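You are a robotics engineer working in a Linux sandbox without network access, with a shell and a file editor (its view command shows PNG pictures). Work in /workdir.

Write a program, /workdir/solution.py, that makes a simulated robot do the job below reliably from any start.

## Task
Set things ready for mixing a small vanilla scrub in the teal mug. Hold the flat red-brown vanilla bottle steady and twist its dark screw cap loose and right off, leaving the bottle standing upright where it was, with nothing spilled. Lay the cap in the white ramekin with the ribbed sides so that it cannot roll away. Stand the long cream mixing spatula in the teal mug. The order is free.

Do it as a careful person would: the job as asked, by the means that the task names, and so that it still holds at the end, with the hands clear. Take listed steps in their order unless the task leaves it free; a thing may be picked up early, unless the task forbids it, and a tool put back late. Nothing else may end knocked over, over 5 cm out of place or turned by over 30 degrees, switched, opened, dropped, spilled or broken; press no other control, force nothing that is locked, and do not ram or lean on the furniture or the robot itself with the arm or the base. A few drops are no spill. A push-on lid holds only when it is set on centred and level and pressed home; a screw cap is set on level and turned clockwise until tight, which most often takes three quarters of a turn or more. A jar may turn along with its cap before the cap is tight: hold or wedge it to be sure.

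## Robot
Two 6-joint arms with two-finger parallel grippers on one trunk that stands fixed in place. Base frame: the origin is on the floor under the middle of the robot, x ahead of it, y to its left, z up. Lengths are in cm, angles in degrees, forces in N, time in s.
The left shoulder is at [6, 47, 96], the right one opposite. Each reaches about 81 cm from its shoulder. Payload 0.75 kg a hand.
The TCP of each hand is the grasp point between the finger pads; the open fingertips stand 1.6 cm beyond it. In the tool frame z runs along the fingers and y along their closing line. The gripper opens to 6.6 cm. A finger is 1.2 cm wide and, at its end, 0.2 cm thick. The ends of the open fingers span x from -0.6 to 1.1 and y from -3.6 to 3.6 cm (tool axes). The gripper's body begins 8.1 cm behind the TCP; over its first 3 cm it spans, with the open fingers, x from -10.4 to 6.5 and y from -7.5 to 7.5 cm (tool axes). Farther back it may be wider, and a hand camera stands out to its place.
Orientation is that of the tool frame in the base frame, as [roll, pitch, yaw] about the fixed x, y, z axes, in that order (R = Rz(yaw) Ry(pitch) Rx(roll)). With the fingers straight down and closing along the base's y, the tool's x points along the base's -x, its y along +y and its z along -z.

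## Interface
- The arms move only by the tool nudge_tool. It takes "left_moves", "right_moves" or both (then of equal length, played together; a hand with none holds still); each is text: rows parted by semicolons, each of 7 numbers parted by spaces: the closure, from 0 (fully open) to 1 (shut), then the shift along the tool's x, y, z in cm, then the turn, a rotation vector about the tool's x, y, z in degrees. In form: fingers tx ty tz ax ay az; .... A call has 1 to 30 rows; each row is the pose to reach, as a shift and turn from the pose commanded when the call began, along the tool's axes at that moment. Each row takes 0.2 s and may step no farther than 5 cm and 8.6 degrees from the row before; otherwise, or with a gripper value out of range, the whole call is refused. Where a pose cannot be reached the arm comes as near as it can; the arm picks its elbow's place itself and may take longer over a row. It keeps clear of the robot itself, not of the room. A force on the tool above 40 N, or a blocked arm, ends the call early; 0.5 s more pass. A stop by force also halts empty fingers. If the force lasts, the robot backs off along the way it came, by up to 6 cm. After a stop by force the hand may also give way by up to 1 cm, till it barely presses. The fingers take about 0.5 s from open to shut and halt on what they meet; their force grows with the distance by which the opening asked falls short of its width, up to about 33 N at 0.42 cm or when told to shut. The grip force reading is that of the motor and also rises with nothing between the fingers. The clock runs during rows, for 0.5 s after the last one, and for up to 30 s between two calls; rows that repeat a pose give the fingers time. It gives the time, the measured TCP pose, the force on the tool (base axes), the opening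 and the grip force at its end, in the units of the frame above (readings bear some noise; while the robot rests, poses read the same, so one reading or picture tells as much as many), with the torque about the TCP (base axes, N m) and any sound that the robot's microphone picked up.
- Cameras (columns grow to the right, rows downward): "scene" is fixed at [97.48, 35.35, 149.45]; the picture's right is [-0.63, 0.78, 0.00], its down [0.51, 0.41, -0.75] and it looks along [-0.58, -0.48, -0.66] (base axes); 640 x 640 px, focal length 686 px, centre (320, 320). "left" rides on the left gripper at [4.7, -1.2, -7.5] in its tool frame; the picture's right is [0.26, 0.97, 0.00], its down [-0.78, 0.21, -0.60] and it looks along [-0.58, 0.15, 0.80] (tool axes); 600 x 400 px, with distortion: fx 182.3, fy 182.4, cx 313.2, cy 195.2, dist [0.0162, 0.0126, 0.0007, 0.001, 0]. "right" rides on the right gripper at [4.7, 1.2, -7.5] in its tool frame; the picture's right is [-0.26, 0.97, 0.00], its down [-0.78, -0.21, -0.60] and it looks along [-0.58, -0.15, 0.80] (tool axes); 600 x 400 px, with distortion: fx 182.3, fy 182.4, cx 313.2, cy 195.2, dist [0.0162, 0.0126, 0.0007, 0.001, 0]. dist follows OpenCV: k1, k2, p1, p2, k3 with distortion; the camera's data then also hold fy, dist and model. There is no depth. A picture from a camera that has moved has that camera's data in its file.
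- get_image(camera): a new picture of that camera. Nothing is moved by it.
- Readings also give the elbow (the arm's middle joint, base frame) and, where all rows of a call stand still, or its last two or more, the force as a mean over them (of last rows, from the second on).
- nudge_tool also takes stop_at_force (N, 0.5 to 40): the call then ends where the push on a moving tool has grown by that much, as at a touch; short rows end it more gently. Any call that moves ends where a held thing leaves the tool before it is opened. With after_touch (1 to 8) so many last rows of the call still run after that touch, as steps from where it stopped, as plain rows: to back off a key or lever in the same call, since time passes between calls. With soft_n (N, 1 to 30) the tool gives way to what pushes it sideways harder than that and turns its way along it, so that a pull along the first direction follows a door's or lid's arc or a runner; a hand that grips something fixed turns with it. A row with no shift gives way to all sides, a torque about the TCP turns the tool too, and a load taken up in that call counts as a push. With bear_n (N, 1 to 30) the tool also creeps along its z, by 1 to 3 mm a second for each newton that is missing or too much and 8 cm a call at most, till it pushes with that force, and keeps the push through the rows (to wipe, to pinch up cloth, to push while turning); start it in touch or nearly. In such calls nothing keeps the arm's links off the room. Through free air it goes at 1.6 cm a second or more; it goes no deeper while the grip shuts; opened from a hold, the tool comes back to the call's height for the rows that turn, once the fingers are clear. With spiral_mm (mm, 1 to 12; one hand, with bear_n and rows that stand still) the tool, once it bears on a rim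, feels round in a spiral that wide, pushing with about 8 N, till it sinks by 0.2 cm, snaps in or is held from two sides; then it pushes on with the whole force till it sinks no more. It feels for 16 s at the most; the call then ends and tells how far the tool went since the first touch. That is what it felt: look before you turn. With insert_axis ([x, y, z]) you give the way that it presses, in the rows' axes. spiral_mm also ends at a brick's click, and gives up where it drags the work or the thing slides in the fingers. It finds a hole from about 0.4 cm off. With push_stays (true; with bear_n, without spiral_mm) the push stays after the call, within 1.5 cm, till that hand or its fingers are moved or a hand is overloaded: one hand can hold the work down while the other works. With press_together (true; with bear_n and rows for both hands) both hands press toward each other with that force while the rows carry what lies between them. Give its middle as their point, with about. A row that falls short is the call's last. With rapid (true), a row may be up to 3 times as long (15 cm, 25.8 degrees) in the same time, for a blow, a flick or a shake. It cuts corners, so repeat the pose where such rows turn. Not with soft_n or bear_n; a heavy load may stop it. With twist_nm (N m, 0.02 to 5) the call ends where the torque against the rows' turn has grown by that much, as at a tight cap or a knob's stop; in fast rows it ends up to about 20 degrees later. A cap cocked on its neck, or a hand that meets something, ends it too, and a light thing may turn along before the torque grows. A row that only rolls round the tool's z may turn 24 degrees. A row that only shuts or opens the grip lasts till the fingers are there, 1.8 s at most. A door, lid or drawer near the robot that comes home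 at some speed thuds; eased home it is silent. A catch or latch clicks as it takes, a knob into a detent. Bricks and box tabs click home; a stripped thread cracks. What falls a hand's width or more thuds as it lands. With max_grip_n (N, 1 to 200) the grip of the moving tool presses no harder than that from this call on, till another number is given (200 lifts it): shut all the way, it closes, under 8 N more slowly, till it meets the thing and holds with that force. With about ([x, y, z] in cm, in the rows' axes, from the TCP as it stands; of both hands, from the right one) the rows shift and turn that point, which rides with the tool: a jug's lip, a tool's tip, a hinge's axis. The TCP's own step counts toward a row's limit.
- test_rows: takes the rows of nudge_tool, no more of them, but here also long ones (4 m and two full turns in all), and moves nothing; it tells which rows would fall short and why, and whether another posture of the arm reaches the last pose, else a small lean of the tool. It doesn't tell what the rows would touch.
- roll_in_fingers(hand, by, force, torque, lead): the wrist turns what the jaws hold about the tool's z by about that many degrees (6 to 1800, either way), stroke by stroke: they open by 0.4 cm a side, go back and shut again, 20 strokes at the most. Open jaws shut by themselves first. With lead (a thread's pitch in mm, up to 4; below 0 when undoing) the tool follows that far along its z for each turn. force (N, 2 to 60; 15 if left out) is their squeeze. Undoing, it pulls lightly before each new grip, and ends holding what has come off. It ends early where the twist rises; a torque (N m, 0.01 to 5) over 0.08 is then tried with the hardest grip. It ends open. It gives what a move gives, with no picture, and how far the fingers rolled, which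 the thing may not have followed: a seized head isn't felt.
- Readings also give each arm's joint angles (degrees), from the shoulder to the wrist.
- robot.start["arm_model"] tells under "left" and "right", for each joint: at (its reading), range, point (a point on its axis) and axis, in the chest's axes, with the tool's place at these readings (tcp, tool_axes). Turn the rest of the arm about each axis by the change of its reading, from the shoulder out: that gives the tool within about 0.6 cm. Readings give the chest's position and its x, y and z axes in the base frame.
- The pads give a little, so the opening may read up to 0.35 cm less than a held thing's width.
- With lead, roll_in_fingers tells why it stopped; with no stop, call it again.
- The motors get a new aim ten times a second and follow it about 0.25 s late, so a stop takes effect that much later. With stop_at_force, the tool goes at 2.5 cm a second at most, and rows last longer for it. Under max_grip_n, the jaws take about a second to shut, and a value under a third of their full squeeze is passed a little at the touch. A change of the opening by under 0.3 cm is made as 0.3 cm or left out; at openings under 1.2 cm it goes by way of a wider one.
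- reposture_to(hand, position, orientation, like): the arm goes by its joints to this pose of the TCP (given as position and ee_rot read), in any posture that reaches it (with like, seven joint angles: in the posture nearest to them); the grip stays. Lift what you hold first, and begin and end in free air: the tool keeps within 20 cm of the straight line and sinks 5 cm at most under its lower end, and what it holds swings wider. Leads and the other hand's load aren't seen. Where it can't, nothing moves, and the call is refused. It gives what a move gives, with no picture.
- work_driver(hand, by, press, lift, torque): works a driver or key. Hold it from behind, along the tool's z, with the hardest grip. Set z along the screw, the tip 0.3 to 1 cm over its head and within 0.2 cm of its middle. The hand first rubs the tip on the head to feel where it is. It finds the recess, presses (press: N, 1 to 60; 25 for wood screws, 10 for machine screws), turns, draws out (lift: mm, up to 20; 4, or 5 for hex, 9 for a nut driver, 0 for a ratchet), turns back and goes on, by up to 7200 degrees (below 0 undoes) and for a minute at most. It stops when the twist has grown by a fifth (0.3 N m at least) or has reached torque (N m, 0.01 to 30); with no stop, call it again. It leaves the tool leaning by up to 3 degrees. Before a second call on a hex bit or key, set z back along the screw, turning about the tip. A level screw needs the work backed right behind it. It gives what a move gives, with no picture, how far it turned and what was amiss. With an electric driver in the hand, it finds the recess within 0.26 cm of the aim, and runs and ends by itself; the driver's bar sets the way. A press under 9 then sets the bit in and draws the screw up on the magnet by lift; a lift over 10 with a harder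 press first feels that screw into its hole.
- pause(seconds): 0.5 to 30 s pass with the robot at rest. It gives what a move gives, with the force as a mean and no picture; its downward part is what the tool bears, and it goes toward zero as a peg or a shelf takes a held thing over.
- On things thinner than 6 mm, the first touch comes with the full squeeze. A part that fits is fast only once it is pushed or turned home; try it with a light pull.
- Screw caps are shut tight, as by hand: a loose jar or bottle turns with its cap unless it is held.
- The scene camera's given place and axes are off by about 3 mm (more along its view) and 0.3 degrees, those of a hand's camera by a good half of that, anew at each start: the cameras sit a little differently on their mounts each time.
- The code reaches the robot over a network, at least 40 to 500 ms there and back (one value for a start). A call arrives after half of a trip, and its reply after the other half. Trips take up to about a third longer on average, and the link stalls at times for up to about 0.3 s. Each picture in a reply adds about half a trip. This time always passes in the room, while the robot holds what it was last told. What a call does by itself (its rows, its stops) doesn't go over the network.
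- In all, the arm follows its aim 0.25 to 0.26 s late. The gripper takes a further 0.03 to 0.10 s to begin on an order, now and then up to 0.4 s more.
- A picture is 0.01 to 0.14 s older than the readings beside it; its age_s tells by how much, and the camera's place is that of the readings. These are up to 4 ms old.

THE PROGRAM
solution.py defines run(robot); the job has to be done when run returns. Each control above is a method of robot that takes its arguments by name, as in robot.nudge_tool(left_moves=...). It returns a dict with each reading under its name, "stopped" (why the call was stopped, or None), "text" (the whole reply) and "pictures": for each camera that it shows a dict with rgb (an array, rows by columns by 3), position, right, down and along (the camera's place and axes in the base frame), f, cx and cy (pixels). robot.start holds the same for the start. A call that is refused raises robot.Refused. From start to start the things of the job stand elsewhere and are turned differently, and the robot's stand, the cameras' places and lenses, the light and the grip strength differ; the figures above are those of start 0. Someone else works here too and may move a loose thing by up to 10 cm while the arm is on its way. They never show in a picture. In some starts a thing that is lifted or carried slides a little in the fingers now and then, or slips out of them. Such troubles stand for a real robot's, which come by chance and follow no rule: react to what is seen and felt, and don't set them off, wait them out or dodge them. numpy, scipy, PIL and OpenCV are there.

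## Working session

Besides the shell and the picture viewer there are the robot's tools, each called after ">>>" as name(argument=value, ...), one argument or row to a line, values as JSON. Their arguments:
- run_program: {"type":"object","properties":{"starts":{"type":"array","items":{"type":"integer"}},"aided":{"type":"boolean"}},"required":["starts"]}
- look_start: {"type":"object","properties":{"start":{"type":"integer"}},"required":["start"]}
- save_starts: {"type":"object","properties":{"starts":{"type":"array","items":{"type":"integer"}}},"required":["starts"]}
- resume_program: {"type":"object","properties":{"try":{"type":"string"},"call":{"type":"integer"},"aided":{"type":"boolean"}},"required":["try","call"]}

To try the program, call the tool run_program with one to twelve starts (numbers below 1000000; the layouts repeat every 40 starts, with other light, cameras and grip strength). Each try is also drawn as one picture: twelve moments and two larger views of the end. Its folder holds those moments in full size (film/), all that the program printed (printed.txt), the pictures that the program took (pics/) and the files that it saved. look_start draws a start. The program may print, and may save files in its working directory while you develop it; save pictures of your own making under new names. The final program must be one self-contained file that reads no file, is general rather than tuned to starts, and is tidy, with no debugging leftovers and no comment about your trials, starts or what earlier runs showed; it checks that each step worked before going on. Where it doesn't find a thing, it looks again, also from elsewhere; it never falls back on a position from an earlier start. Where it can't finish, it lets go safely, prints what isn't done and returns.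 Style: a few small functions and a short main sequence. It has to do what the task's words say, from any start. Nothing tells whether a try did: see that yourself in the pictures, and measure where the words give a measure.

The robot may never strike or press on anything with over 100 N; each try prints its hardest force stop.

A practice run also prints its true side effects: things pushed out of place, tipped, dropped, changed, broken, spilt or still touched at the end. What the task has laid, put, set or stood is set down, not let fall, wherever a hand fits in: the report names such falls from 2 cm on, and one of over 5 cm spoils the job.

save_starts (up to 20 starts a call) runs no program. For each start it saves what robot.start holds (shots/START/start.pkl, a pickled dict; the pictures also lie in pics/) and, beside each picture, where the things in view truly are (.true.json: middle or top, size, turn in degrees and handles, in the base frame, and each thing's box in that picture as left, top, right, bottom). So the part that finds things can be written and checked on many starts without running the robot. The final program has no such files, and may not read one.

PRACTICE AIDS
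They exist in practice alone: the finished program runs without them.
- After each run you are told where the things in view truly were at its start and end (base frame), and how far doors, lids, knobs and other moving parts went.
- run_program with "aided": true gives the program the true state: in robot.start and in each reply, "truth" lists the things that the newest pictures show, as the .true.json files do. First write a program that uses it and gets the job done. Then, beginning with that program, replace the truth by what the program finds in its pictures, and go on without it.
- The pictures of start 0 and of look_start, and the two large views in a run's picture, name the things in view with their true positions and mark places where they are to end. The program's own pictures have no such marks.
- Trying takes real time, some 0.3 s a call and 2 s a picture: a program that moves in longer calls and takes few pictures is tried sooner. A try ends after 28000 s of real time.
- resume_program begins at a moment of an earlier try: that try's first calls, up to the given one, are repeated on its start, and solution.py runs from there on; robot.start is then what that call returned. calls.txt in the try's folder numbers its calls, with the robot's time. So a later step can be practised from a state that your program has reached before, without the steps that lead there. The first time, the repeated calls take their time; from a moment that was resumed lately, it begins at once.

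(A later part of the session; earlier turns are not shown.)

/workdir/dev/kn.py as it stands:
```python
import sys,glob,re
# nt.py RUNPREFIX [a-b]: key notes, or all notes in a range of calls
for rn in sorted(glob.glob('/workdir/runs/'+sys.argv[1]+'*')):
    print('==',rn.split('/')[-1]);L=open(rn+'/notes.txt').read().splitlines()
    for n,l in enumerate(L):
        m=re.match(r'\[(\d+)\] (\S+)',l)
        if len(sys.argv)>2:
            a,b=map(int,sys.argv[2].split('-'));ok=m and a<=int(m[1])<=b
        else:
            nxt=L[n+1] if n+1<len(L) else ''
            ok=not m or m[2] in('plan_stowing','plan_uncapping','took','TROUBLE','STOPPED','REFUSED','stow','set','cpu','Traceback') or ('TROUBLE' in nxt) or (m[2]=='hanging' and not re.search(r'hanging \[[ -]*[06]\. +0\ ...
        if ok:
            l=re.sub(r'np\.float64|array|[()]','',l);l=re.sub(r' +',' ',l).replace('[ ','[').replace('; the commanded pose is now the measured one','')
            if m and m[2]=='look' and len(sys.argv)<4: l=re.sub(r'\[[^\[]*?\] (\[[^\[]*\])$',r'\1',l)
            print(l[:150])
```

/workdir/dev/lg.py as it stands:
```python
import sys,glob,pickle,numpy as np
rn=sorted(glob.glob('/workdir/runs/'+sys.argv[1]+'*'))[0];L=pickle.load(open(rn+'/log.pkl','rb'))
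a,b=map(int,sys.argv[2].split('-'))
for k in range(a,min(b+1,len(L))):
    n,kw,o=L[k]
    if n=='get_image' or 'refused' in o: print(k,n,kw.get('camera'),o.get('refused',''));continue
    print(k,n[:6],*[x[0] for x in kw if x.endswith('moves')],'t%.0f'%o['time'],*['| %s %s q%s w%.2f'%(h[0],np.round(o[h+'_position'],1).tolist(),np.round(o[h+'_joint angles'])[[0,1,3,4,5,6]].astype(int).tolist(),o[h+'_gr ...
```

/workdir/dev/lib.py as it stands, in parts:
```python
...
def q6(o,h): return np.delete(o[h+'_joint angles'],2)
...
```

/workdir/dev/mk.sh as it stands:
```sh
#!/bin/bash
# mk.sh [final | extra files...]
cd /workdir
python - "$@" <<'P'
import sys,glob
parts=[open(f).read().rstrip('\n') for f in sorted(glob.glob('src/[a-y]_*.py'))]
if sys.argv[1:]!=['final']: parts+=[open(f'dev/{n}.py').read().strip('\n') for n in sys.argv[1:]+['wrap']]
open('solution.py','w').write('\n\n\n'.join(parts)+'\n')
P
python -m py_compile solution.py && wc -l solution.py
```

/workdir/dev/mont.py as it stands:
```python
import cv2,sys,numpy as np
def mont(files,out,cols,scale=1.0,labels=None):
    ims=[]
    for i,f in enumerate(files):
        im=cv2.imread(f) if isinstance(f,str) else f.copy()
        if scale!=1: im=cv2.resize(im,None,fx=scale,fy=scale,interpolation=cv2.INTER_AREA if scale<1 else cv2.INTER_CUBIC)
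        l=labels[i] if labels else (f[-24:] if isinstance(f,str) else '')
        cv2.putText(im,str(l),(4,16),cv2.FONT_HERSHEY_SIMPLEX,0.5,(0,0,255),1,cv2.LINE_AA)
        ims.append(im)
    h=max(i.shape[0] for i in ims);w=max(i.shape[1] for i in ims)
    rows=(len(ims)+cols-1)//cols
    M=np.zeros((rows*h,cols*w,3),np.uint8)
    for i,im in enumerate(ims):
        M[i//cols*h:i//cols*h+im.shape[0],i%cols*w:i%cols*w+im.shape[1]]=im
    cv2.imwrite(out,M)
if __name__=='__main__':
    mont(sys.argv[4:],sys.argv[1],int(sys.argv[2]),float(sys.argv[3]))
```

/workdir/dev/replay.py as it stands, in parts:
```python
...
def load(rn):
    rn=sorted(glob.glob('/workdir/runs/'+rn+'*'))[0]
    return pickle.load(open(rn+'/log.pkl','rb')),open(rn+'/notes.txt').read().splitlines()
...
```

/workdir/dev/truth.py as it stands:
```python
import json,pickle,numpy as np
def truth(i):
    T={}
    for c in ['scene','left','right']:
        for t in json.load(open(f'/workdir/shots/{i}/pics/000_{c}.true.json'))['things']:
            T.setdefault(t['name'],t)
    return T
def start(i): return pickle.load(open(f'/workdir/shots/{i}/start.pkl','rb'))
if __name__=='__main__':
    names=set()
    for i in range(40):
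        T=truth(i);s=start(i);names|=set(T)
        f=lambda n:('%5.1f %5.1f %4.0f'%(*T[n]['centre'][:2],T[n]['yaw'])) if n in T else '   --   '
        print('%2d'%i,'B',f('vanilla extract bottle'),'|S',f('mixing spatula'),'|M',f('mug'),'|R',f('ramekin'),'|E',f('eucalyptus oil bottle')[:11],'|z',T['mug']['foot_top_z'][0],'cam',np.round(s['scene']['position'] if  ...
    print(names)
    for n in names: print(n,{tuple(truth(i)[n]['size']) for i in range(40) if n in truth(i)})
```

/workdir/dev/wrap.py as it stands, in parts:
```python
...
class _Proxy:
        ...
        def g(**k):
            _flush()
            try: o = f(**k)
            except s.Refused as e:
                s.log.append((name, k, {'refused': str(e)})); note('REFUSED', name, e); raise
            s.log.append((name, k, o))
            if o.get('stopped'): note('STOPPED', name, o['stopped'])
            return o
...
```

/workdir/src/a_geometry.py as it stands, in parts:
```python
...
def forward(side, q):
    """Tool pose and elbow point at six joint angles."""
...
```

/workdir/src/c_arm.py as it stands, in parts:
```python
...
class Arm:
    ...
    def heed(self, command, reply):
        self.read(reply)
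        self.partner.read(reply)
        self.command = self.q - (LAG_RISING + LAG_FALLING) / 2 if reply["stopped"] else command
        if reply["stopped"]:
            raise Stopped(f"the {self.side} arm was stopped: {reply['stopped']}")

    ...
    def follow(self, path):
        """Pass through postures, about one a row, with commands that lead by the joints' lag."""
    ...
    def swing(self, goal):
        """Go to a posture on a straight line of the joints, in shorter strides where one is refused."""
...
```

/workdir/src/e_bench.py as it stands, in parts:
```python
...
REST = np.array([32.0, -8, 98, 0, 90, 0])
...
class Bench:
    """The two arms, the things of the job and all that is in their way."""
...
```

>>> run_program(
  starts=[42,43,46,68,79,45],
  aided=true,
)

```text
start 42: the program ran to its end; ended at 117 s after 136 calls; force stops 0; side effects: none; picture: runs/020_start42/film.png
truly, at the start (base frame, cm): vanilla extract bottle middle [50.8, 7.8, 81.1], turned -131.0 degrees; vanilla cap middle [50.8, 7.8, 85.8], turned -131.0 degrees; table ramekin top [30.1, 12.9, 76.8], turned -4.0 degrees; mixing spatula middle [50.6, 19.2, 76.2], turned 148.0 degrees; mug middle [51.4, -6.1, 80.7], turned 17.0 degrees; ramekin middle [30.1, 12.9, 78.3], turned -4.0 degrees; lid middle [48.8, 31.1, 83.4], turned -25.0 degrees; eucalyptus oil bottle middle [48.8, 31.1, 80.0], turned -25.0 degrees; gift jar lid middle [60.5, 25.1, 81.1], turned -45.0 degrees; gift jar lid middle [57.6, 38.5, 81.1], turned -5.0 degrees
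truly, at the end (base frame, cm): vanilla extract bottle middle [50.8, 7.8, 81.1], turned -131.0 degrees; vanilla cap middle [50.8, 7.8, 85.8], turned -131.0 degrees; table ramekin top [30.1, 12.9, 76.8], turned -4.0 degrees; mixing spatula middle [40.2, 13.2, 76.2], turned 128.0 degrees; mug middle [51.4, -6.1, 80.7], turned 17.0 degrees; lid middle [48.8, 31.1, 83.4], turned -25.0 degrees; eucalyptus oil bottle middle [48.8, 31.1, 80.0], turned -25.0 degrees; ramekin middle [30.1, 12.9, 78.3], turned -4.0 degrees; gift jar lid middle [57.6, 38.5, 81.1], turned -5.0 degrees; gift jar lid middle [60.5, 25.1, 81.1], turned -45.0 degrees; small gift jar middle [57.6, 38.5, 78.8], turned -5.0 degrees; small gift jar middle [60.5, 25.1, 78.8], turned -45.0 degrees
Trouble: it found no way there; nothing moved
Trouble: it found no way there; nothing moved
Trouble: it found no way there; nothing moved
Trouble: it found no way there; nothing moved
Trouble: it found no way there; nothing moved
Not done: the spatula is not in the mug; the cap is not in the ramekin

start 43: the program ran to its end; ended at 251 s after 180 calls; force stops 0; side effects: none; picture: runs/020_start43/film.png
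truly, at the start (base frame, cm): vanilla extract bottle middle [44.1, 9.8, 81.1], turned -178.0 degrees; vanilla cap middle [44.1, 9.8, 85.8], turned -178.0 degrees; table ramekin top [31.5, 15.6, 76.8], turned 128.0 degrees; mixing spatula middle [58.3, 17.2, 76.2], turned 131.0 degrees; mug middle [61.8, -6.6, 80.7], turned -2.0 degrees; lid middle [48.8, 31.1, 83.4], turned -25.0 degrees; eucalyptus oil bottle middle [48.8, 31.1, 80.0], turned -25.0 degrees; ramekin middle [31.5, 15.6, 78.3], turned 128.0 degrees; gift jar lid middle [57.6, 38.5, 81.1], turned -5.0 degrees; gift jar lid middle [60.5, 25.1, 81.1], turned -45.0 degrees; small gift jar middle [57.6, 38.5, 78.8], turned -5.0 degrees; small gift jar middle [60.5, 25.1, 78.8], turned -45.0 degrees; lid middle [71.8, 20.2, 83.4], turned -60.0 degrees; dial middle [67.2, 49.5, 80.8], turned to 0.0 degrees (shut 0.0, open 355.0); tea tree oil bottle middle [71.8, 20.2, 80.0], turned -60.0 degrees; white sugar tub lid middle [76.4, 37.5, 83.2], turned -51.0 degrees
truly, at the end (base frame, cm): vanilla extract bottle middle [44.1, 9.8, 81.1], turned -178.0 degrees; vanilla cap middle [44.1, 9.8, 85.8], turned -178.0 degrees; table ramekin top [31.5, 15.6, 76.8], turned 128.0 degrees; mixing spatula middle [58.5, 17.4, 76.2], turned 3.0 degrees; mug middle [61.8, -6.6, 80.7], turned -2.0 degrees; lid middle [48.8, 31.1, 83.4], turned -25.0 degrees; eucalyptus oil bottle middle [48.8, 31.1, 80.0], turned -25.0 degrees; ramekin middle [31.5, 15.6, 78.3], turned 128.0 degrees; gift jar lid middle [57.6, 38.5, 81.1], turned -5.0 degrees; gift jar lid middle [60.5, 25.1, 81.1], turned -45.0 degrees; small gift jar middle [57.6, 38.5, 78.8], turned -5.0 degrees; small gift jar middle [60.5, 25.1, 78.8], turned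 -45.0 degrees
truly, parts that move: dial turns from 0 (shut) to 355 (open) degrees: 0 at the start, 0 to 0 on the way, 0 at the end
Trouble: the left arm was stopped: stopped in row 7 (left hand): the held thing left the tool; the commanded pose is now the measured one
Trouble: the left arm was stopped: stopped in row 7 (left hand): the held thing left the tool; the commanded pose is now the measured one
Trouble: the left hand missed the spatula
Trouble: it found no way there; nothing moved
Trouble: it found no way there; nothing moved
Not done: the spatula is not in the mug; the cap is not in the ramekin

start 46: the program ran to its end; ended at 197 s after 166 calls; force stops 0; side effects: none; picture: runs/020_start46/film.png
truly, at the start (base frame, cm): vanilla extract bottle middle [39.7, 0.3, 81.1], turned -85.0 degrees; vanilla cap middle [39.7, 0.3, 85.8], turned -85.0 degrees; table ramekin top [40.1, 15.0, 76.8], turned 29.0 degrees; mixing spatula middle [48.8, 5.0, 76.2], turned 0.0 degrees; mug middle [43.8, -9.2, 80.7], turned 170.0 degrees; ramekin middle [40.1, 15.0, 78.3], turned 29.0 degrees; lid middle [51.5, 12.5, 83.4], turned -70.0 degrees; eucalyptus oil bottle middle [51.5, 12.5, 80.0], turned -70.0 degrees; gift jar lid middle [55.5, 0.0, 81.1], turned -90.0 degrees; lid middle [60.0, -11.5, 83.4], turned -105.0 degrees; small gift jar middle [55.5, 0.0, 78.8], turned -90.0 degrees; tea tree oil bottle middle [60.0, -11.5, 80.0], turned -105.0 degrees; gift jar lid middle [63.0, 11.5, 81.1], turned -50.0 degrees
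truly, at the end (base frame, cm): vanilla extract bottle middle [39.9, -0.1, 81.1], turned -84.0 degrees; vanilla cap middle [40.3, 16.2, 77.5], turned -42.0 degrees; table ramekin top [40.1, 15.0, 76.8], turned 29.0 degrees; mixing spatula middle [46.0, -11.4, 83.9], turned 102.0 degrees; mug middle [43.8, -9.2, 80.7], turned 170.0 degrees; ramekin middle [40.1, 15.0, 78.3], turned 29.0 degrees; lid middle [51.5, 12.5, 83.4], turned -70.0 degrees; eucalyptus oil bottle middle [51.5, 12.5, 80.0], turned -70.0 degrees; metal screw band middle [58.5, -35.2, 76.8], turned -60.0 degrees; lid middle [63.5, -18.5, 83.4], turned -80.0 degrees; flat metal lid middle [58.5, -35.2, 76.1], turned -76.0 degrees; lid middle [60.0, -11.5, 83.4], turned -105.0 degrees; honey bottle middle [61.6, -45.9, 78.8], turned -66.0 degrees; lavender oil bottle middle [63.5, -18.5, 80.0], turned -80.0 degrees; tea tree oil bottle middle [60.0, -11.5, 80.0], turned -105.0 degrees; gift jar lid middle [63.0, 11.5, 81.1], turned -50.0 degrees
Done.

start 68: the program ran to its end; ended at 158 s after 174 calls; force stops 0; side effects: none; picture: runs/020_start68/film.png
truly, at the start (base frame, cm): vanilla extract bottle middle [51.8, -2.3, 81.1], turned -153.0 degrees; vanilla cap middle [51.8, -2.3, 85.8], turned -153.0 degrees; table ramekin top [38.4, 1.8, 76.8], turned 76.0 degrees; mixing spatula middle [59.2, 9.8, 76.2], turned 45.0 degrees; mug middle [48.3, -14.0, 80.7], turned 154.0 degrees; ramekin middle [38.4, 1.8, 78.3], turned 76.0 degrees; lid middle [55.9, 17.0, 83.4], turned -25.0 degrees; eucalyptus oil bottle middle [55.9, 17.0, 80.0], turned -25.0 degrees
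truly, at the end (base frame, cm): vanilla extract bottle middle [51.8, -2.3, 81.1], turned -153.0 degrees; vanilla cap middle [51.8, -2.3, 85.8], turned -153.0 degrees; table ramekin top [38.4, 1.8, 76.8], turned 76.0 degrees; mixing spatula middle [56.2, 4.5, 76.2], turned -20.0 degrees; mug middle [48.3, -14.0, 80.7], turned 154.0 degrees; lid middle [55.9, 17.0, 83.4], turned -25.0 degrees; eucalyptus oil bottle middle [55.9, 17.0, 80.0], turned -25.0 degrees; gift jar lid middle [64.7, 24.4, 81.1], turned -5.0 degrees; ramekin middle [38.4, 1.8, 78.3], turned 76.0 degrees; small gift jar middle [64.7, 24.4, 78.8], turned -5.0 degrees
truly, parts that move: dial turns from 0 (shut) to 355 (open) degrees: 0 at the start, 0 to 0 on the way, 0 at the end
Trouble: the mug is no longer where it was
Trouble: the mug is no longer where it was
Trouble: the mug is no longer where it was
Trouble: the mug is no longer where it was
Trouble: the mug is no longer where it was
Not done: the spatula is not in the mug; the cap is not in the ramekin

start 79: the program ran to its end; ended at 367 s after 243 calls; force stops 2, the hardest at 44 N; side effects: vanilla/cap is still touched; picture: runs/020_start79/film.png
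truly, at the start (base frame, cm): vanilla extract bottle middle [51.5, 11.3, 81.1], turned -76.0 degrees; vanilla cap middle [51.5, 11.3, 85.8], turned -76.0 degrees; table ramekin top [32.8, 13.6, 76.8], turned 50.0 degrees; mixing spatula middle [63.3, 18.6, 76.2], turned 43.0 degrees; mug middle [53.6, -9.0, 80.7], turned 78.0 degrees; lid middle [48.8, 31.1, 83.4], turned -25.0 degrees; ramekin middle [32.8, 13.6, 78.3], turned 50.0 degrees; eucalyptus oil bottle middle [48.8, 31.1, 80.0], turned -25.0 degrees; gift jar lid middle [60.4, 25.1, 81.1], turned -45.0 degrees; gift jar lid middle [57.6, 38.6, 81.1], turned -5.0 degrees; small gift jar middle [60.4, 25.1, 78.8], turned -45.0 degrees; small gift jar middle [57.6, 38.6, 78.8], turned -5.0 degrees; lid middle [71.8, 20.2, 83.4], turned -60.0 degrees; tea tree oil bottle middle [71.8, 20.2, 80.0], turned -60.0 degrees
truly, at the end (base frame, cm): vanilla extract bottle middle [47.3, 4.6, 81.1], turned -75.0 degrees; vanilla cap middle [53.8, 6.4, 112.3], turned -5.0 degrees; table ramekin top [32.8, 13.6, 76.8], turned 50.0 degrees; mixing spatula middle [51.4, -9.8, 83.9], turned -23.0 degrees; mug middle [53.6, -9.0, 80.7], turned 78.0 degrees; ramekin middle [32.8, 13.6, 78.3], turned 50.0 degrees; lid middle [48.8, 31.1, 83.4], turned -25.0 degrees; eucalyptus oil bottle middle [48.8, 31.1, 80.0], turned -25.0 degrees; gift jar lid middle [61.0, 23.2, 81.1], turned -43.0 degrees; small gift jar middle [61.0, 23.2, 78.8], turned -43.0 degrees; lid middle [71.8, 20.2, 83.4], turned -60.0 degrees; lid middle [79.2, 17.7, 83.4], turned -35.0 degrees; tea tree oil bottle middle [71.8, 20.2, 80.0], turned -60.0 degrees; lavender oil bottle middle [79.2, 17.7, 80.0], turned -35.0 degrees; gift jar lid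 middle [57.6, 38.6, 81.1], turned -5.0 degrees; small gift jar middle [57.6, 38.6, 78.8], turned -5.0 degrees
truly, parts that move: dial turns from 0 (shut) to 355 (open) degrees: 0 at the start, 0 to 0 on the way, 0 at the end
Trouble: the left arm cannot reach where it should go
Trouble: the left hand missed the spatula
Trouble: the left arm was stopped: stopped (left hand): the force on the tool passed its limit at 44 N (the readings are from after the stop); the commanded pose is now the measured one
Trouble: it found no way there; nothing moved
Trouble: it found no way there; nothing moved
Not done: the cap is not in the ramekin

start 45: the program ran to its end; ended at 321 s after 280 calls; force stops 0; side effects: none; picture: runs/020_start45/film.png
truly, at the start (base frame, cm): vanilla extract bottle middle [57.1, 10.2, 81.1], turned 45.0 degrees; vanilla cap middle [57.1, 10.2, 85.8], turned 45.0 degrees; table ramekin top [33.0, 5.2, 76.8], turned 24.0 degrees; mixing spatula middle [46.5, 8.1, 76.2], turned 128.0 degrees; mug middle [58.5, -22.5, 80.7], turned -17.0 degrees; ramekin middle [33.0, 5.2, 78.3], turned 24.0 degrees; lid middle [48.8, 24.0, 83.4], turned -25.0 degrees; eucalyptus oil bottle middle [48.8, 24.0, 80.0], turned -25.0 degrees; gift jar lid middle [60.5, 18.0, 81.1], turned -45.0 degrees; gift jar lid middle [57.6, 31.5, 81.1], turned -5.0 degrees; small gift jar middle [60.5, 18.0, 78.8], turned -45.0 degrees; small gift jar middle [57.6, 31.5, 78.8], turned -5.0 degrees; lid middle [71.8, 13.1, 83.4], turned -60.0 degrees
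truly, at the end (base frame, cm): vanilla extract bottle middle [57.6, 10.0, 81.1], turned 46.0 degrees; vanilla cap middle [32.9, 5.3, 77.5], turned 54.0 degrees; table ramekin top [32.9, 5.3, 76.8], turned 23.0 degrees; mixing spatula middle [58.2, -20.6, 83.9], turned -134.0 degrees; mug middle [58.5, -22.5, 80.7], turned -17.0 degrees; lid middle [48.8, 24.0, 83.4], turned -25.0 degrees; eucalyptus oil bottle middle [48.8, 24.0, 80.0], turned -25.0 degrees; gift jar lid middle [57.6, 31.5, 81.1], turned -5.0 degrees; small gift jar middle [57.6, 31.5, 78.8], turned -5.0 degrees; ramekin middle [32.9, 5.3, 78.3], turned 23.0 degrees; gift jar lid middle [60.5, 18.0, 81.1], turned -45.0 degrees; small gift jar middle [60.5, 18.0, 78.8], turned -45.0 degrees
truly, parts that move: dial turns from 0 (shut) to 355 (open) degrees: 0 at the start, 0 to 0 on the way, 0 at the end
Trouble: the right arm cannot reach where it should go
Trouble: the right arm cannot reach where it should go
Done.
```

```bash
cd /workdir/dev; python kn.py 020 | sed "s/ ext \[.* pat / pat /" | cut -c1-140
```

```text
== 020_start42
[19] plan_stowing 16.4 spatula 'left', -3.0, 20.0, None, None
[29] took spatula 1.12 [0.29 -0.16 -0.21 -0.51 -0.87 -0.28] pat [50.6, 19.2, 76.3] 148.0
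[35] REFUSED reposture_to it found no way there; nothing moved
[37] REFUSED reposture_to it found no way there; nothing moved
[39] REFUSED reposture_to it found no way there; nothing moved
[41] REFUSED reposture_to it found no way there; nothing moved
[41] TROUBLE it found no way there; nothing moved
[59] REFUSED reposture_to it found no way there; nothing moved
[61] REFUSED reposture_to it found no way there; nothing moved
[62] REFUSED reposture_to it found no way there; nothing moved
[62] TROUBLE it found no way there; nothing moved
[80] REFUSED reposture_to it found no way there; nothing moved
[82] REFUSED reposture_to it found no way there; nothing moved
[83] REFUSED reposture_to it found no way there; nothing moved
[83] TROUBLE it found no way there; nothing moved
[101] REFUSED reposture_to it found no way there; nothing moved
[103] REFUSED reposture_to it found no way there; nothing moved
[104] REFUSED reposture_to it found no way there; nothing moved
[104] TROUBLE it found no way there; nothing moved
[122] REFUSED reposture_to it found no way there; nothing moved
[124] REFUSED reposture_to it found no way there; nothing moved
[125] REFUSED reposture_to it found no way there; nothing moved
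[125] TROUBLE it found no way there; nothing moved
[133] set [0.08 -0.07 -0.04 0.11 0.04 -0.08] 1.12 pat [40.2, 13.2, 76.2] 128.0
[136] cpu 14
== 020_start43
[19] plan_stowing 45.7 spatula 'left', -5.0, 20.0, None, [-7., 0., 30.]
[31] took spatula 1.22 [0.17 -0.17 -0.53 0.05 -0.73 0.12] pat [58.6, 17.0, 76.3] 132.0
[32] STOPPED nudge_tool stopped in row 7 left hand: the held thing left the tool
[32] TROUBLE the left arm was stopped: stopped in row 7 left hand: the held thing left the tool
[57] plan_stowing 47.8 spatula 'left', -5.0, 20.0, None, [-7., 0., 30.]
[67] took spatula 1.22 [0.18 -0.1 -0.37 -0.04 -0.33 -0.12] pat [58.3, 17.0, 76.3] 132.0
[68] STOPPED nudge_tool stopped in row 7 left hand: the held thing left the tool
[68] TROUBLE the left arm was stopped: stopped in row 7 left hand: the held thing left the tool
[91] plan_stowing 41.3 spatula 'left', -6.0, 20.0, None, None
[101] took spatula 0.0 [0.19 0. -0.29 -0.1 -0.37 0.01] pat [49.6, 19.3, 76.2] 131.0
[101] TROUBLE the left hand missed the spatula
[123] plan_stowing 34.1 spatula 'left', -7.0, 0.0, None, None
[133] took spatula 1.28 [0.04 -0.05 -0.41 -0.12 -0.09 0.06] pat [49.6, 19.3, 76.2] 130.0
[140] REFUSED reposture_to it found no way there; nothing moved
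[142] REFUSED reposture_to it found no way there; nothing moved
[142] TROUBLE it found no way there; nothing moved
[160] REFUSED reposture_to it found no way there; nothing moved
[162] REFUSED reposture_to it found no way there; nothing moved
[163] REFUSED reposture_to it found no way there; nothing moved
[163] TROUBLE it found no way there; nothing moved
[175] set [0.1 -0.02 -0.2 -0.22 -0.26 0.12] 1.24 pat [58.5, 17.4, 76.3] 3.0
[180] cpu 46
== 020_start45
[19] plan_stowing 21.9 spatula 'left', -3.0, 30.0, None, [-2., 1., -30.]
[32] took spatula 1.12 [0.19 -0.15 -0.08 -0.53 -0.63 0.09] pat [46.8, 7.9, 76.3] 129.0
[36] put_in inf [44. 9. 76.]
[42] set [0.1 0.03 -0.02 -0.09 -0.15 0.2 ] 1.12 pat [44.2, 9.1, 76.3] 99.0
[46] plan_stowing 3.2 spatula 'right', -5.0, 30.0, None, None
[57] took spatula 1.16 [0.19 0.24 0.05 0.54 -0.35 0.02] pat [44.2, 9.2, 76.3] 99.0
[80] stow [-0.09 0.12 0.18 0.19 -0.24 0.15] pat [58.4, -20.6, 85.4] -141.0
[86] plan_uncapping 59.6 'right', 2.5, 80.0, [0., 0., 0.], True
[89] REFUSED reposture_to it found no way there; nothing moved
[107] took capped 2.48 [-0.12 0.07 -0.15 -0.15 -0.2 0.25] pat [58.2, -20.6, 83.9] -134.0
[107] TROUBLE the right arm cannot reach where it should go
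[130] plan_uncapping 62.8 'right', 2.5, 75.0, [0., 0., 0.], True
[140] took capped 2.48 [0.13 -0.02 -0.09 -0.07 0. -1. ] pat [58.2, -20.6, 83.9] -134.0
[178] pull 0.04 [-0.26 0.23 0.04] 2.24 pat [58.2, -20.6, 83.9] -134.0
[180] TROUBLE the right arm cannot reach where it should go
[206] plan_uncapping 79.3 'right', 2.5, 75.0, [0., 0., 0.], True
[221] took capped 2.48 [0.17 -0.15 -0.05 0.01 0.12 -0.27] pat [58.2, -20.6, 83.9] -134.0
[267] stow [0.09 0.05 -0.14 -0.18 -0.12 0.18] pat [58.2, -20.6, 83.9] -134.0
[280] cpu 26
== 020_start46
[19] plan_stowing 25.9 spatula 'left', -4.0, 0.0, None, None
[37] took spatula 1.12 [0.41 0.26 -0.18 -0.2 -0.39 0.13] pat [48.9, 5.3, 76.3] -1.0
[43] REFUSED reposture_to it found no way there; nothing moved
[61] stow [0.12 0.07 -0.02 0.41 -0.02 0.33] pat [46.3, -12.1, 85.8] 99.0
[68] plan_uncapping 72.4 'right', 4.6, 68.0, [0., 0., 0.], True
[81] took capped 4.55 [0. -0.14 -0.19 -0.19 0.37 -0.26] pat [46.0, -11.4, 83.9] 102.0
[153] stow [-0.01 0.05 0.05 0.11 0.13 -0.21] pat [46.0, -11.4, 83.9] 102.0
[166] cpu 14
== 020_start68
[19] plan_stowing 80.8 spatula 'left', -5.0, 40.0, -50.0, 5.0, None
[33] took spatula 1.19 [-2.64 3.85 0.02 -0.48 -0.52 25.36] pat [58.0, 12.3, 76.3] 17.0
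[46] missing? left mug 24 0.50
[46] TROUBLE the mug is no longer where it was
[72] missing? left mug 23 0.46
[72] TROUBLE the mug is no longer where it was
[98] missing? left mug 22 0.48
[98] TROUBLE the mug is no longer where it was
[124] missing? left mug 15 0.46
[124] TROUBLE the mug is no longer where it was
[157] missing? left mug 21 0.46
[157] TROUBLE the mug is no longer where it was
[170] set [0.03 -0.02 0.03 -0.09 0.01 0.04] 1.19 pat [56.2, 4.6, 76.3] -20.0
[174] cpu 17
== 020_start79
[19] plan_stowing inf spatula None
[32] took capped 2.45 [-0.01 -0.02 0.08 -0.08 0.23 0.02] pat [63.3, 18.6, 76.2] 43.0
[37] set [0.03 -0.05 -0.03 -0.3 -0.24 0.06] 2.45 pat [63.3, 18.6, 76.2] 43.0
[43] plan_stowing 40.3 spatula 'left', -6.0, 30.0, None, None
[54] missing? left spatula 65 0.98
[54] TROUBLE the left arm cannot reach where it should go
[77] plan_stowing 51.5 spatula 'left', -8.0, 20.0, None, None
[90] took spatula 0.0 [0.34 -0.21 0.64 -0.55 -0.5 -0.23] pat [63.4, 18.5, 76.2] 46.0
[90] TROUBLE the left hand missed the spatula
[92] STOPPED nudge_tool stopped in row 1 left hand: the force on the tool passed its limit at 40 N the readings are from after the stop
[93] STOPPED reposture_to stopped left hand: the force on the tool passed its limit at 44 N the readings are from after the stop
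[93] TROUBLE the left arm was stopped: stopped left hand: the force on the tool passed its limit at 44 N the readings are from after the sto
[116] plan_stowing 85.7 spatula 'left', -6.0, 20.0, -18.0, 6.0, None
[128] took spatula 1.29 [-3.15 4.69 0.11 -0.1 -0.64 -7.42] pat [62.3, 21.4, 76.3] 20.0
[151] stow [-0.13 -0.06 0.03 -0.08 -0.15 -0.14] pat [52.3, -10.5, 85.6] -21.0
[159] plan_uncapping 43.0 'right', 4.6, 68.0, [0., 0., 0.], True
[176] took capped 4.56 [-0.07 0.1 0.04 0.15 0.22 0.18] pat [51.4, -9.8, 83.9] -23.0
[226] REFUSED reposture_to it found no way there; nothing moved
[227] REFUSED reposture_to it found no way there; nothing moved
[228] REFUSED reposture_to it found no way there; nothing moved
[229] REFUSED reposture_to it found no way there; nothing moved
[230] REFUSED reposture_to it found no way there; nothing moved
[230] TROUBLE it found no way there; nothing moved
[237] REFUSED reposture_to it found no way there; nothing moved
[238] REFUSED reposture_to it found no way there; nothing moved
[239] REFUSED reposture_to it found no way there; nothing moved
[239] TROUBLE it found no way there; nothing moved
[243] cpu 39
```

```bash
cd /workdir/dev; cat > t.py <<'P'
from lib import *
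for rn in sorted(glob.glob('/workdir/runs/0[12]*')):
    try: L=pickle.load(open(rn+'/log.pkl','rb'))
    except Exception: continue
    last=L[0][2];seen=set()
    for j,(n,k,o) in enumerate(L):
        if 'refused' in o and n=='reposture_to':
            h=k['hand'];q=q6(last,h);g=np.delete(k['like'],2)
            key=tuple((np.r_[q,g]/8).round())
            if key in seen: continue
            seen.add(key)
            P=[forward(h,x)[0] for x in np.linspace(q,g,21)];z=np.array([p.p[2] for p in P]);a,b=P[0].p,P[-1].p
            dev=max(np.linalg.norm(np.cross(p.p-a,b-a))/max(np.linalg.norm(b-a),1e-6) for p in P)
            print(rn[-11:],j,h[0],q.round().astype(int).tolist(),g.round().astype(int).tolist(),'sink %.1f dev %.1f'%(min(z[0],z[-1])-z.min(),dev),o['refused'][:18])
        elif 'refused' not in o and 'left_position' in o: last=o
P
python t.py; python - <<'P'
import pickle
s=pickle.load(open('/workdir/runs/020_start42/log.pkl','rb'))[0][2]
print([j['range'] for j in s['arm_model']['left']['joints']] if 'joints' in s['arm_model']['left'] else s['arm_model']['left'])
P
```

```text
/010_start8 33 l [52, 27, 71, 60, 22, 9] [62, 27, 47, 124, -24, 37] sink 0.0 dev 2.0 it found no way th
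/011_start8 17 l [52, 18, 71, 1, -39, 0] [52, 27, 71, 60, 22, 9] sink 0.0 dev 6.0 it found no way th
019_start44 113 l [40, 20, 74, 7, 19, 26] [48, 17, 55, 15, -30, -16] sink 0.0 dev 4.5 it found no way th
019_start46 35 l [46, 46, 35, 0, 89, -137] [44, 46, 34, 64, 57, -80] sink 0.0 dev 3.6 it found no way th
019_start68 109 l [60, 45, 46, -36, 46, -13] [53, 42, 45, 11, 42, 43] sink 0.0 dev 0.5 it found no way th
020_start42 35 l [30, 21, 80, 4, 48, 0] [51, 25, 68, 54, -16, -43] sink 0.0 dev 4.1 it found no way th
020_start42 37 l [36, 22, 77, 18, 30, -12] [51, 25, 68, 54, -16, -43] sink 0.0 dev 2.1 it found no way th
020_start42 39 l [39, 23, 75, 25, 21, -18] [51, 25, 68, 54, -16, -43] sink 0.0 dev 1.3 it found no way th
020_start42 41 l [41, 23, 74, 28, 17, -21] [51, 25, 68, 54, -16, -43] sink 0.0 dev 1.0 it found no way th
020_start42 59 l [44, 0, 83, 34, 31, -28] [57, 10, 67, 68, -30, -55] sink 0.0 dev 3.0 it found no way th
020_start42 61 l [47, 2, 79, 40, 17, -33] [56, 9, 68, 64, -24, -52] sink 0.0 dev 1.5 it found no way th
020_start42 62 l [47, 2, 79, 40, 17, -33] [54, 7, 70, 60, -17, -49] sink 0.0 dev 1.0 it found no way th
020_start43 140 l [38, 47, 44, -53, 26, 48] [41, 50, 46, -98, -23, 98] sink 0.0 dev 3.6 it found no way th
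020_start43 142 l [38, 47, 45, -59, 20, 54] [40, 49, 46, -93, -18, 92] sink 0.0 dev 2.2 it found no way th
020_start43 160 l [37, 24, 70, -54, 28, 54] [41, 50, 46, -98, -23, 98] sink 0.0 dev 4.7 it found no way th
020_start43 162 l [38, 30, 65, -64, 17, 64] [41, 50, 46, -98, -23, 98] sink 0.0 dev 2.9 it found no way th
020_start43 163 l [38, 30, 65, -64, 17, 64] [40, 47, 48, -93, -17, 93] sink 0.0 dev 2.1 it found no way th
020_start45 89 r [41, 5, 91, 6, 26, -4] [49, 18, 83, 11, -39, -7] sink 0.0 dev 2.5 it found no way th
020_start46 43 l [47, 41, 43, 1, 85, -136] [48, 33, 54, 63, 32, -74] sink 0.0 dev 4.5 it found no way th
020_start79 226 l [40, 30, 94, -125, -32, -78] [40, 8, 93, -125, -32, -78] sink 0.0 dev 1.1 it found no way th
020_start79 227 l [40, 30, 94, -125, -32, -78] [40, 18, 93, -125, -32, -78] sink 0.0 dev 0.3 it found no way th
020_start79 228 l [40, 30, 94, -125, -32, -78] [40, 23, 93, -125, -32, -78] sink 0.0 dev 0.1 it found no way th
020_start79 237 l [38, 15, 86, -117, -19, -42] [35, 1, 92, -59, 36, -21] sink 0.0 dev 5.4 it found no way th
020_start79 238 l [38, 15, 86, -117, -19, -42] [36, 4, 90, -73, 23, -26] sink 0.0 dev 3.2 it found no way th
020_start79 239 l [38, 15, 86, -117, -19, -42] [36, 6, 90, -81, 16, -28] sink 0.0 dev 2.2 it found no way th
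{'at': [49.05, -1.37, 0.0, 81.2, 0.02, 100.76, 48.97], 'range': [[-175.0, 175.0], [-104.0, 70.0], [0.0, 0.0], [2.0, 178.0], [-175.0, 175.0], [-105.0, 126.0], [-175.0, 175.0]], 'point': [[6.0, 47.0, -4.8], [6.0, 47.0, 0.0], [6.0, 47.0, 0.0], [9.43, 43.05, 30.13], [22.33, 28.18, 33.67], [28.78, 20.74, 35.43], [28.71, 20.82, 24.96]], 'axis': [[0.0, 0.0, -1.0], [0.7553, 0.6553, 0.0], [0.0, 0.0, 0.0], [0.7553, 0.6553, 0.0], [-0.645, 0.7435, -0.1766], [0.7554, 0.6553, -0.0003], [0.0069, -0.0076, 0.9999]], 'slides': [False, False, False, False, False, False, False], 'tcp': [28.65, 20.89, 15.46], 'tool_axes': [[-1.0, 0.0007, 0.0061], [0.0007, 1.0, 0.0075], [-0.0061, 0.0076, -1.0]]}
```

```bash
cd /workdir/dev; python lg.py 020_start42 29-42 left; python lg.py 020_start45 104-108 right;python lg.py 020_start45 176-181 right; python lg.py 020_start79 50-56 left;  python lg.py 020_start79 84-94 left; python lg.py 020_start43 28-34 left
```

```text
29 nudge_ l t31 | l [53.8, 17.9, 78.1] q[31, 42, 85, 4, 32, 0] w1.12 
30 nudge_ l t34 | l [53.6, 17.9, 89.4] q[30, 31, 80, 4, 48, 0] w1.12 
31 get_image scene 
32 get_image left 
33 get_image right 
34 repost t36 | l [53.9, 17.8, 98.7] q[30, 21, 80, 4, 48, 0] w1.12 
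35 reposture_to None it found no way there; nothing moved
36 repost t37 | l [54.3, 8.0, 104.5] q[36, 22, 77, 18, 30, -12] w1.12 
37 reposture_to None it found no way there; nothing moved
38 repost t38 | l [54.1, 4.1, 107.8] q[39, 23, 75, 25, 21, -18] w1.12 
39 reposture_to None it found no way there; nothing moved
40 repost t39 | l [53.9, 2.5, 109.6] q[41, 23, 74, 28, 17, -21] w1.12 
41 reposture_to None it found no way there; nothing moved
42 nudge_ l t40 | l [53.9, 2.4, 109.7] q[41, 23, 74, 28, 16, -21] w1.12 
104 nudge_ r t103 | r [57.7, 7.6, 82.6] q[48, 68, 54, 9, -23, -6] w5.52 
105 nudge_ r t104 | r [57.6, 7.6, 82.6] q[48, 68, 54, 11, -24, -8] w5.52 
106 nudge_ r t105 | r [57.6, 7.7, 82.8] q[48, 68, 54, 10, -24, -8] w5.52 
107 nudge_ r t106 | r [57.6, 7.7, 82.8] q[48, 68, 54, 10, -24, -7] w2.48 
108 nudge_ l t107 | r [57.6, 7.7, 82.8] q[48, 68, 54, 10, -24, -7] w2.48 
176 nudge_ l t193 | r [58.2, 7.4, 82.1] q[47, 68, 52, 10, -18, -7] w2.48 
177 nudge_ l t196 | r [58.2, 7.4, 82.1] q[47, 68, 52, 10, -18, -8] w2.48 
178 nudge_ l t197 | r [58.0, 7.6, 82.1] q[47, 68, 52, 10, -18, -7] w2.48 
179 nudge_ l t199 | r [58.2, 7.4, 82.1] q[47, 68, 52, 10, -18, -7] w2.48 
180 nudge_ l t200 | r [58.2, 7.4, 82.1] q[47, 68, 52, 10, -18, -7] w2.48 
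181 nudge_ l t201 | r [58.2, 7.4, 82.1] q[47, 68, 52, 10, -18, -7] w2.48 
50 nudge_ l t86 | l [57.2, 12.1, 81.1] q[44, 65, 36, -34, 75, 93] w3.57 
51 get_image left 
52 nudge_ l t89 | l [58.4, 12.9, 78.7] q[43, 68, 35, -34, 73, 93] w3.57 
53 nudge_ l t90 | l [58.5, 13.0, 78.8] q[43, 68, 35, -34, 73, 92] w3.57 
54 get_image left 
55 nudge_ r t92 | l [58.5, 13.0, 78.8] q[43, 68, 34, -34, 73, 92] w3.57 
56 nudge_ l t93 | l [58.4, 13.1, 78.3] q[43, 68, 35, -34, 73, 93] w5.07 
84 get_image left 
85 nudge_ l t135 | l [57.4, 12.5, 78.2] q[41, 67, 34, -24, 74, 88] w3.57 
86 nudge_ l t136 | l [57.5, 12.4, 78.2] q[41, 66, 35, -24, 73, 88] w3.57 
87 nudge_ l t138 | l [57.6, 12.3, 78.8] q[41, 66, 35, -24, 73, 88] w3.57 
88 get_image left 
89 nudge_ l t140 | l [57.9, 12.3, 78.6] q[41, 68, 32, -24, 74, 88] w3.57 
90 nudge_ l t141 | l [58.1, 12.2, 78.9] q[41, 68, 32, -23, 74, 87] w0.00 
91 nudge_ r t142 | l [58.0, 12.3, 78.6] q[41, 68, 32, -24, 74, 87] w0.00 
92 nudge_ l t144 | l [58.2, 12.2, 79.2] q[41, 67, 32, -24, 74, 87] w3.60 stopped in row 1 (left hand): the force on the tool passed its limit at 40 N (the readings are from after the stop); the commanded pose is now the measured one
93 repost t145 | l [58.9, 11.6, 83.8] q[41, 63, 32, -24, 74, 88] w3.30 stopped (left hand): the force on the tool passed its limit at 44 N (the readings are from after the stop); the commanded pose is now the measured one
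94 nudge_ r t146 | l [59.0, 11.5, 83.8] q[41, 63, 32, -24, 74, 88] w3.30 
28 nudge_ l t45 | l [61.6, 13.2, 79.2] q[29, 59, 48, 9, 51, 160] w3.59 
29 get_image left 
30 nudge_ l t47 | l [61.7, 12.8, 78.2] q[30, 60, 48, 8, 49, 160] w3.59 
31 nudge_ l t48 | l [61.8, 12.7, 78.3] q[30, 60, 48, 8, 49, 160] w1.22 
32 nudge_ l t51 | l [61.4, 12.9, 85.8] q[30, 54, 44, 7, 60, 162] w0.00 stopped in row 7 (left hand): the held thing left the tool; the commanded pose is now the measured one
33 nudge_ r t52 | l [61.4, 12.9, 85.8] q[30, 54, 44, 7, 60, 162] w0.00 
34 nudge_ l t53 | l [61.4, 12.9, 85.8] q[30, 54, 44, 7, 60, 162] w0.00 
```

```bash
cd /workdir/dev; cat > t.py <<'P'
from lib import *
for rn in sorted(glob.glob('/workdir/runs/0*')):
    try: L=pickle.load(open(rn+'/log.pkl','rb'))
    except Exception: continue
    last=L[0][2];seen=set()
    for j,(n,k,o) in enumerate(L):
        if n=='reposture_to' and 'like' in k:
            h=k['hand'];q=q6(last,h);g=np.delete(k['like'],2)
            key=tuple((np.r_[q,g]/8).round())
            if q[4]*g[4]<0 and key not in seen:
                seen.add(key)
                print(rn[-11:],j,h[0],q.round().astype(int).tolist(),g.round().astype(int).tolist(),'REF' if 'refused' in o else 'ok %.1fs err %.0f'%(o['time']-last['time'],abs(q6(o,h)-g).max()))
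        if 'refused' not in o and 'left_position' in o: last=o
P
python t.py; python - <<'P'
import pickle
L=pickle.load(open('/workdir/runs/020_start42/log.pkl','rb'))
print(L[35][1]);print(L[34][2]['text'][:1500])
P
```

```text
{'hand': 'left', 'position': [51.91814341257823, -2.4935929068264926, 121.46606159302293], 'like': [50.962537126729956, 24.930431743877953, 0.0, 67.98890535319873, 53.68572662799673, -16.216160517220363, -43.13885124537462], 'orientation': [-58.424558539988936, 77.17115560830993, -96.9348416179225]}
time: 35.7
left_position: [53.93, 17.8, 98.74]
left_ee_rot: [-175.7, 30.7, 152.9]
left_contact_force: [9.3, -3.9, -2.1]
left_ft_torque: [0.08, 0.25, 0.01]
left_grip_width: 1.12
left_grip_force: 32.7
left_joint angles: [30.4, 21.3, 0.0, 80.0, 3.6, 47.9, 0.4]
left_elbow: [20.2, 38.72, 121.81]
right_position: [32.77, -30.32, 106.9]
right_ee_rot: [-180.0, 0.4, -148.0]
right_contact_force: [6.6, 4.1, 1.3]
right_ft_torque: [-0.07, -0.02, 0.0]
right_grip_width: 6.6
right_grip_force: 0.0
right_joint angles: [31.9, -8.6, 0.0, 97.9, 0.0, 90.3, -0.1]
right_elbow: [7.2, -46.21, 126.61]
chest position: [0.0, 0.01, 95.99]
chest axes: [[1.0, 0.0, 0.0], [0.0, 1.0, 0.0], [0.0, 0.0, 1.0]]Traceback (most recent call last):
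  File "/workdir/dev/t.py", line 5, in <module>
    last=L[0][2];seen=set()
         ~~~~^^^
IndexError: tuple index out of range
```

```bash
cd /workdir/dev; sed -i 's#runs/0\*#runs/0[12]*#' t.py; python t.py
```

```text
/010_start8 33 l [52, 27, 71, 60, 22, 9] [62, 27, 47, 124, -24, 37] REF
/011_start8 4 l [52, 27, 72, 60, 22, 9] [62, 27, 47, 124, -24, 37] ok 2.1s err 1
/011_start8 5 l [62, 28, 48, 124, -24, 37] [52, 27, 71, 60, 22, 9] ok 2.1s err 1
/011_start8 8 l [52, 28, 71, 60, 22, 8] [62, 27, 47, 0, -24, 37] ok 2.1s err 1
/011_start8 9 l [62, 28, 48, 0, -23, 37] [52, 27, 71, 60, 22, 9] ok 2.0s err 1
/011_start8 10 l [52, 28, 71, 60, 22, 9] [52, 27, 71, 60, -22, 9] ok 1.7s err 1
/011_start8 11 l [52, 28, 71, 60, -22, 9] [52, 27, 71, 60, 22, 9] ok 1.8s err 1
/011_start8 16 l [52, 28, 71, 60, 22, 9] [52, 15, 71, 0, -40, 0] ok 2.1s err 2
/011_start8 17 l [52, 18, 71, 1, -39, 0] [52, 27, 71, 60, 22, 9] REF
/011_start8 19 l [52, 17, 71, 0, -80, 0] [52, 27, 71, 60, 22, 9] ok 2.9s err 1
/011_start8 20 l [52, 28, 71, 61, 22, 8] [52, 10, 60, 124, -60, 37] ok 2.4s err 2
/011_start8 21 l [52, 12, 61, 124, -60, 37] [52, 27, 71, 60, 22, 9] ok 2.5s err 0
/011_start8 22 l [52, 28, 71, 60, 22, 9] [52, 10, 60, 160, -90, 37] ok 3.2s err 2
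/011_start8 23 l [52, 12, 61, 160, -90, 37] [52, 27, 71, 60, 22, 9] ok 3.3s err 1
/011_start8 27 l [52, 12, 61, -119, 60, -150] [52, 10, 60, 160, -90, 37] ok 6.3s err 2
/011_start8 30 l [52, 12, 60, 160, -21, 100] [52, 10, 60, 160, 20, 100] ok 1.6s err 2
/011_start8 32 l [52, 12, 60, 0, 90, 0] [52, 10, 60, 160, -90, 160] ok 4.9s err 0
016_start36 20 l [24, 3, 114, -50, 29, 28] [16, 15, 130, -103, -33, 59] ok 2.0s err 1
016_start36 41 l [17, 16, 128, -105, -32, 62] [25, 2, 112, -52, 29, 31] ok 2.0s err 2
016_start36 46 l [22, 5, 115, -34, 29, 11] [12, 20, 132, -68, -33, 22] ok 2.0s err 1
016_start36 69 l [14, 17, 127, -62, -19, 20] [24, 1, 110, -27, 42, 9] ok 2.0s err 2
016_start36 74 l [24, 5, 107, -54, 30, 27] [15, 18, 116, -109, -31, 55] ok 2.0s err 0
016_start36 97 l [18, 16, 129, -102, -30, 60] [25, 2, 113, -51, 30, 30] ok 2.0s err 2
016_start36 128 l [22, -4, 100, -48, 28, 18] [12, 0, 101, -95, -37, 35] ok 2.1s err 1
016_start36 150 l [13, 24, 133, -73, -46, 26] [21, 7, 117, -40, 15, 14] ok 2.1s err 2
017_start36 56 l [31, -6, 102, -38, 29, 21] [30, -4, 107, -78, -33, 43] ok 2.0s err 1
017_start36 142 l [30, -3, 108, -85, -45, 46] [31, -7, 103, -47, 16, 25] ok 2.0s err 2
/017_start8 175 l [33, -2, 95, -42, 29, 25] [34, 4, 91, -86, -32, 51] ok 2.1s err 1
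/017_start8 232 l [34, 3, 98, -91, -45, 52] [33, -4, 98, -50, 16, 28] ok 2.1s err 2
019_start40 93 l [31, 2, 92, -33, 26, 20] [30, 12, 85, -63, -33, 38] ok 1.9s err 1
019_start40 164 l [30, 38, 88, -53, -19, 30] [31, 11, 93, -25, 39, 14] ok 1.9s err 3
019_start44 113 l [40, 20, 74, 7, 19, 26] [48, 17, 55, 15, -30, -16] REF
019_start44 114 l [40, 20, 74, 7, 19, 26] [47, 17, 59, 13, -21, -7] ok 1.6s err 2
019_start44 135 l [45, 14, 84, 7, -18, -6] [38, 0, 91, 3, 40, -3] ok 1.9s err 2
019_start44 162 r [36, 4, 89, -26, 27, 18] [39, 18, 79, -52, -38, 35] ok 2.0s err 1
019_start44 248 r [39, 20, 79, -55, -39, 36] [35, 4, 88, -28, 25, 18] ok 2.1s err 2
020_start42 35 l [30, 21, 80, 4, 48, 0] [51, 25, 68, 54, -16, -43] REF
020_start42 37 l [36, 22, 77, 18, 30, -12] [51, 25, 68, 54, -16, -43] REF
020_start42 39 l [39, 23, 75, 25, 21, -18] [51, 25, 68, 54, -16, -43] REF
020_start42 41 l [41, 23, 74, 28, 17, -21] [51, 25, 68, 54, -16, -43] REF
020_start42 59 l [44, 0, 83, 34, 31, -28] [57, 10, 67, 68, -30, -55] REF
020_start42 61 l [47, 2, 79, 40, 17, -33] [56, 9, 68, 64, -24, -52] REF
020_start42 62 l [47, 2, 79, 40, 17, -33] [54, 7, 70, 60, -17, -49] REF
020_start43 140 l [38, 47, 44, -53, 26, 48] [41, 50, 46, -98, -23, 98] REF
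020_start43 142 l [38, 47, 45, -59, 20, 54] [40, 49, 46, -93, -18, 92] REF
020_start43 160 l [37, 24, 70, -54, 28, 54] [41, 50, 46, -98, -23, 98] REF
020_start43 162 l [38, 30, 65, -64, 17, 64] [41, 50, 46, -98, -23, 98] REF
020_start43 163 l [38, 30, 65, -64, 17, 64] [40, 47, 48, -93, -17, 93] REF
020_start45 89 r [41, 5, 91, 6, 26, -4] [49, 18, 83, 11, -39, -7] REF
020_start45 90 r [41, 5, 91, 6, 26, -4] [47, 14, 85, 10, -20, -6] ok 1.7s err 1
020_start45 112 r [48, 54, 83, 7, -38, -4] [40, 21, 90, 3, 26, -2] ok 2.2s err 3
020_start45 133 r [40, 22, 90, 6, 30, -4] [49, 52, 81, 12, -31, -9] ok 2.0s err 1
020_start45 188 r [48, 54, 80, 7, -30, -4] [40, 21, 89, 3, 30, -2] ok 2.1s err 3
020_start45 278 r [48, 19, 81, 11, -30, -8] [40, 3, 90, 5, 30, -4] ok 2.0s err 2
020_start46 71 r [51, -2, 96, 38, 28, -20] [71, 6, 93, 77, -35, -40] ok 2.0s err 1
020_start46 164 r [65, 6, 95, 68, -18, -35] [46, -4, 97, 29, 44, -15] ok 2.0s err 2
020_start79 162 r [49, 1, 92, 37, 28, -22] [66, 12, 85, 75, -36, -43] ok 2.3s err 1
020_start79 180 l [31, 11, 84, -47, 29, -36] [29, 31, 68, -95, -34, -72] ok 2.4s err 1
020_start79 237 l [38, 15, 86, -117, -19, -42] [35, 1, 92, -59, 36, -21] REF
020_start79 238 l [38, 15, 86, -117, -19, -42] [36, 4, 90, -73, 23, -26] REF
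020_start79 239 l [38, 15, 86, -117, -19, -42] [36, 6, 90, -81, 16, -28] REF
```

```bash
cd /workdir; cat > dev/probe_flip.py <<'P'
def run(robot):
    bench = Bench(robot); arm = bench.arms['left']; bench.arms['right'].swing(REST)
    def rep(g, like=True):
        pose = forward('left', g)[0]; k = dict(like=np.insert(g, 2, 0).tolist()) if like else {}
        try:
            arm.heed(g, robot.reposture_to(hand='left', position=pose.p.tolist(), orientation=Rotation.from_matrix(pose.R).as_euler("xyz", degrees=True).tolist(), **k)); r = 'ok'
        except robot.Refused as e: r = 'REF'
        print('rep', g.round().tolist(), r, arm.q.round().tolist()); return r == 'ok'
    def rows(g, step):
        n = int(abs(g - arm.q).max() / step) + 2
        arm.follow(list(np.linspace(arm.q, g, n)[1:])); print('rows', step, g.round().tolist(), arm.q.round().tolist())
    A = lambda *x: np.array(x, float)
    for a, g in [(A(41,23,74,28,17,-21), A(51,25,68,54,-16,-43)), (A(47,2,79,40,17,-33), A(56,9,68,64,-24,-52)), (A(38,30,65,-64,17,64), A(41,40,56,-98,-23,98)),
                 (A(52,18,71,1,-39,0), A(52,27,71,60,22,9)), (A(46,36,45,0,89,-137), A(44,36,44,64,57,-80))]:
        try:
            arm.swing(a)
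            if rep(g) or rep(g): arm.swing(a)
            rows(g, 5); rows(a, 3)
            m = a.copy(); m[4] = -np.sign(a[4]) * 25
            rep(m); rep(g)
        except (robot.Refused, Trouble) as e: print('fail', e)
P
bash dev/mk.sh probe_flip
```

```text
1683 solution.py
```

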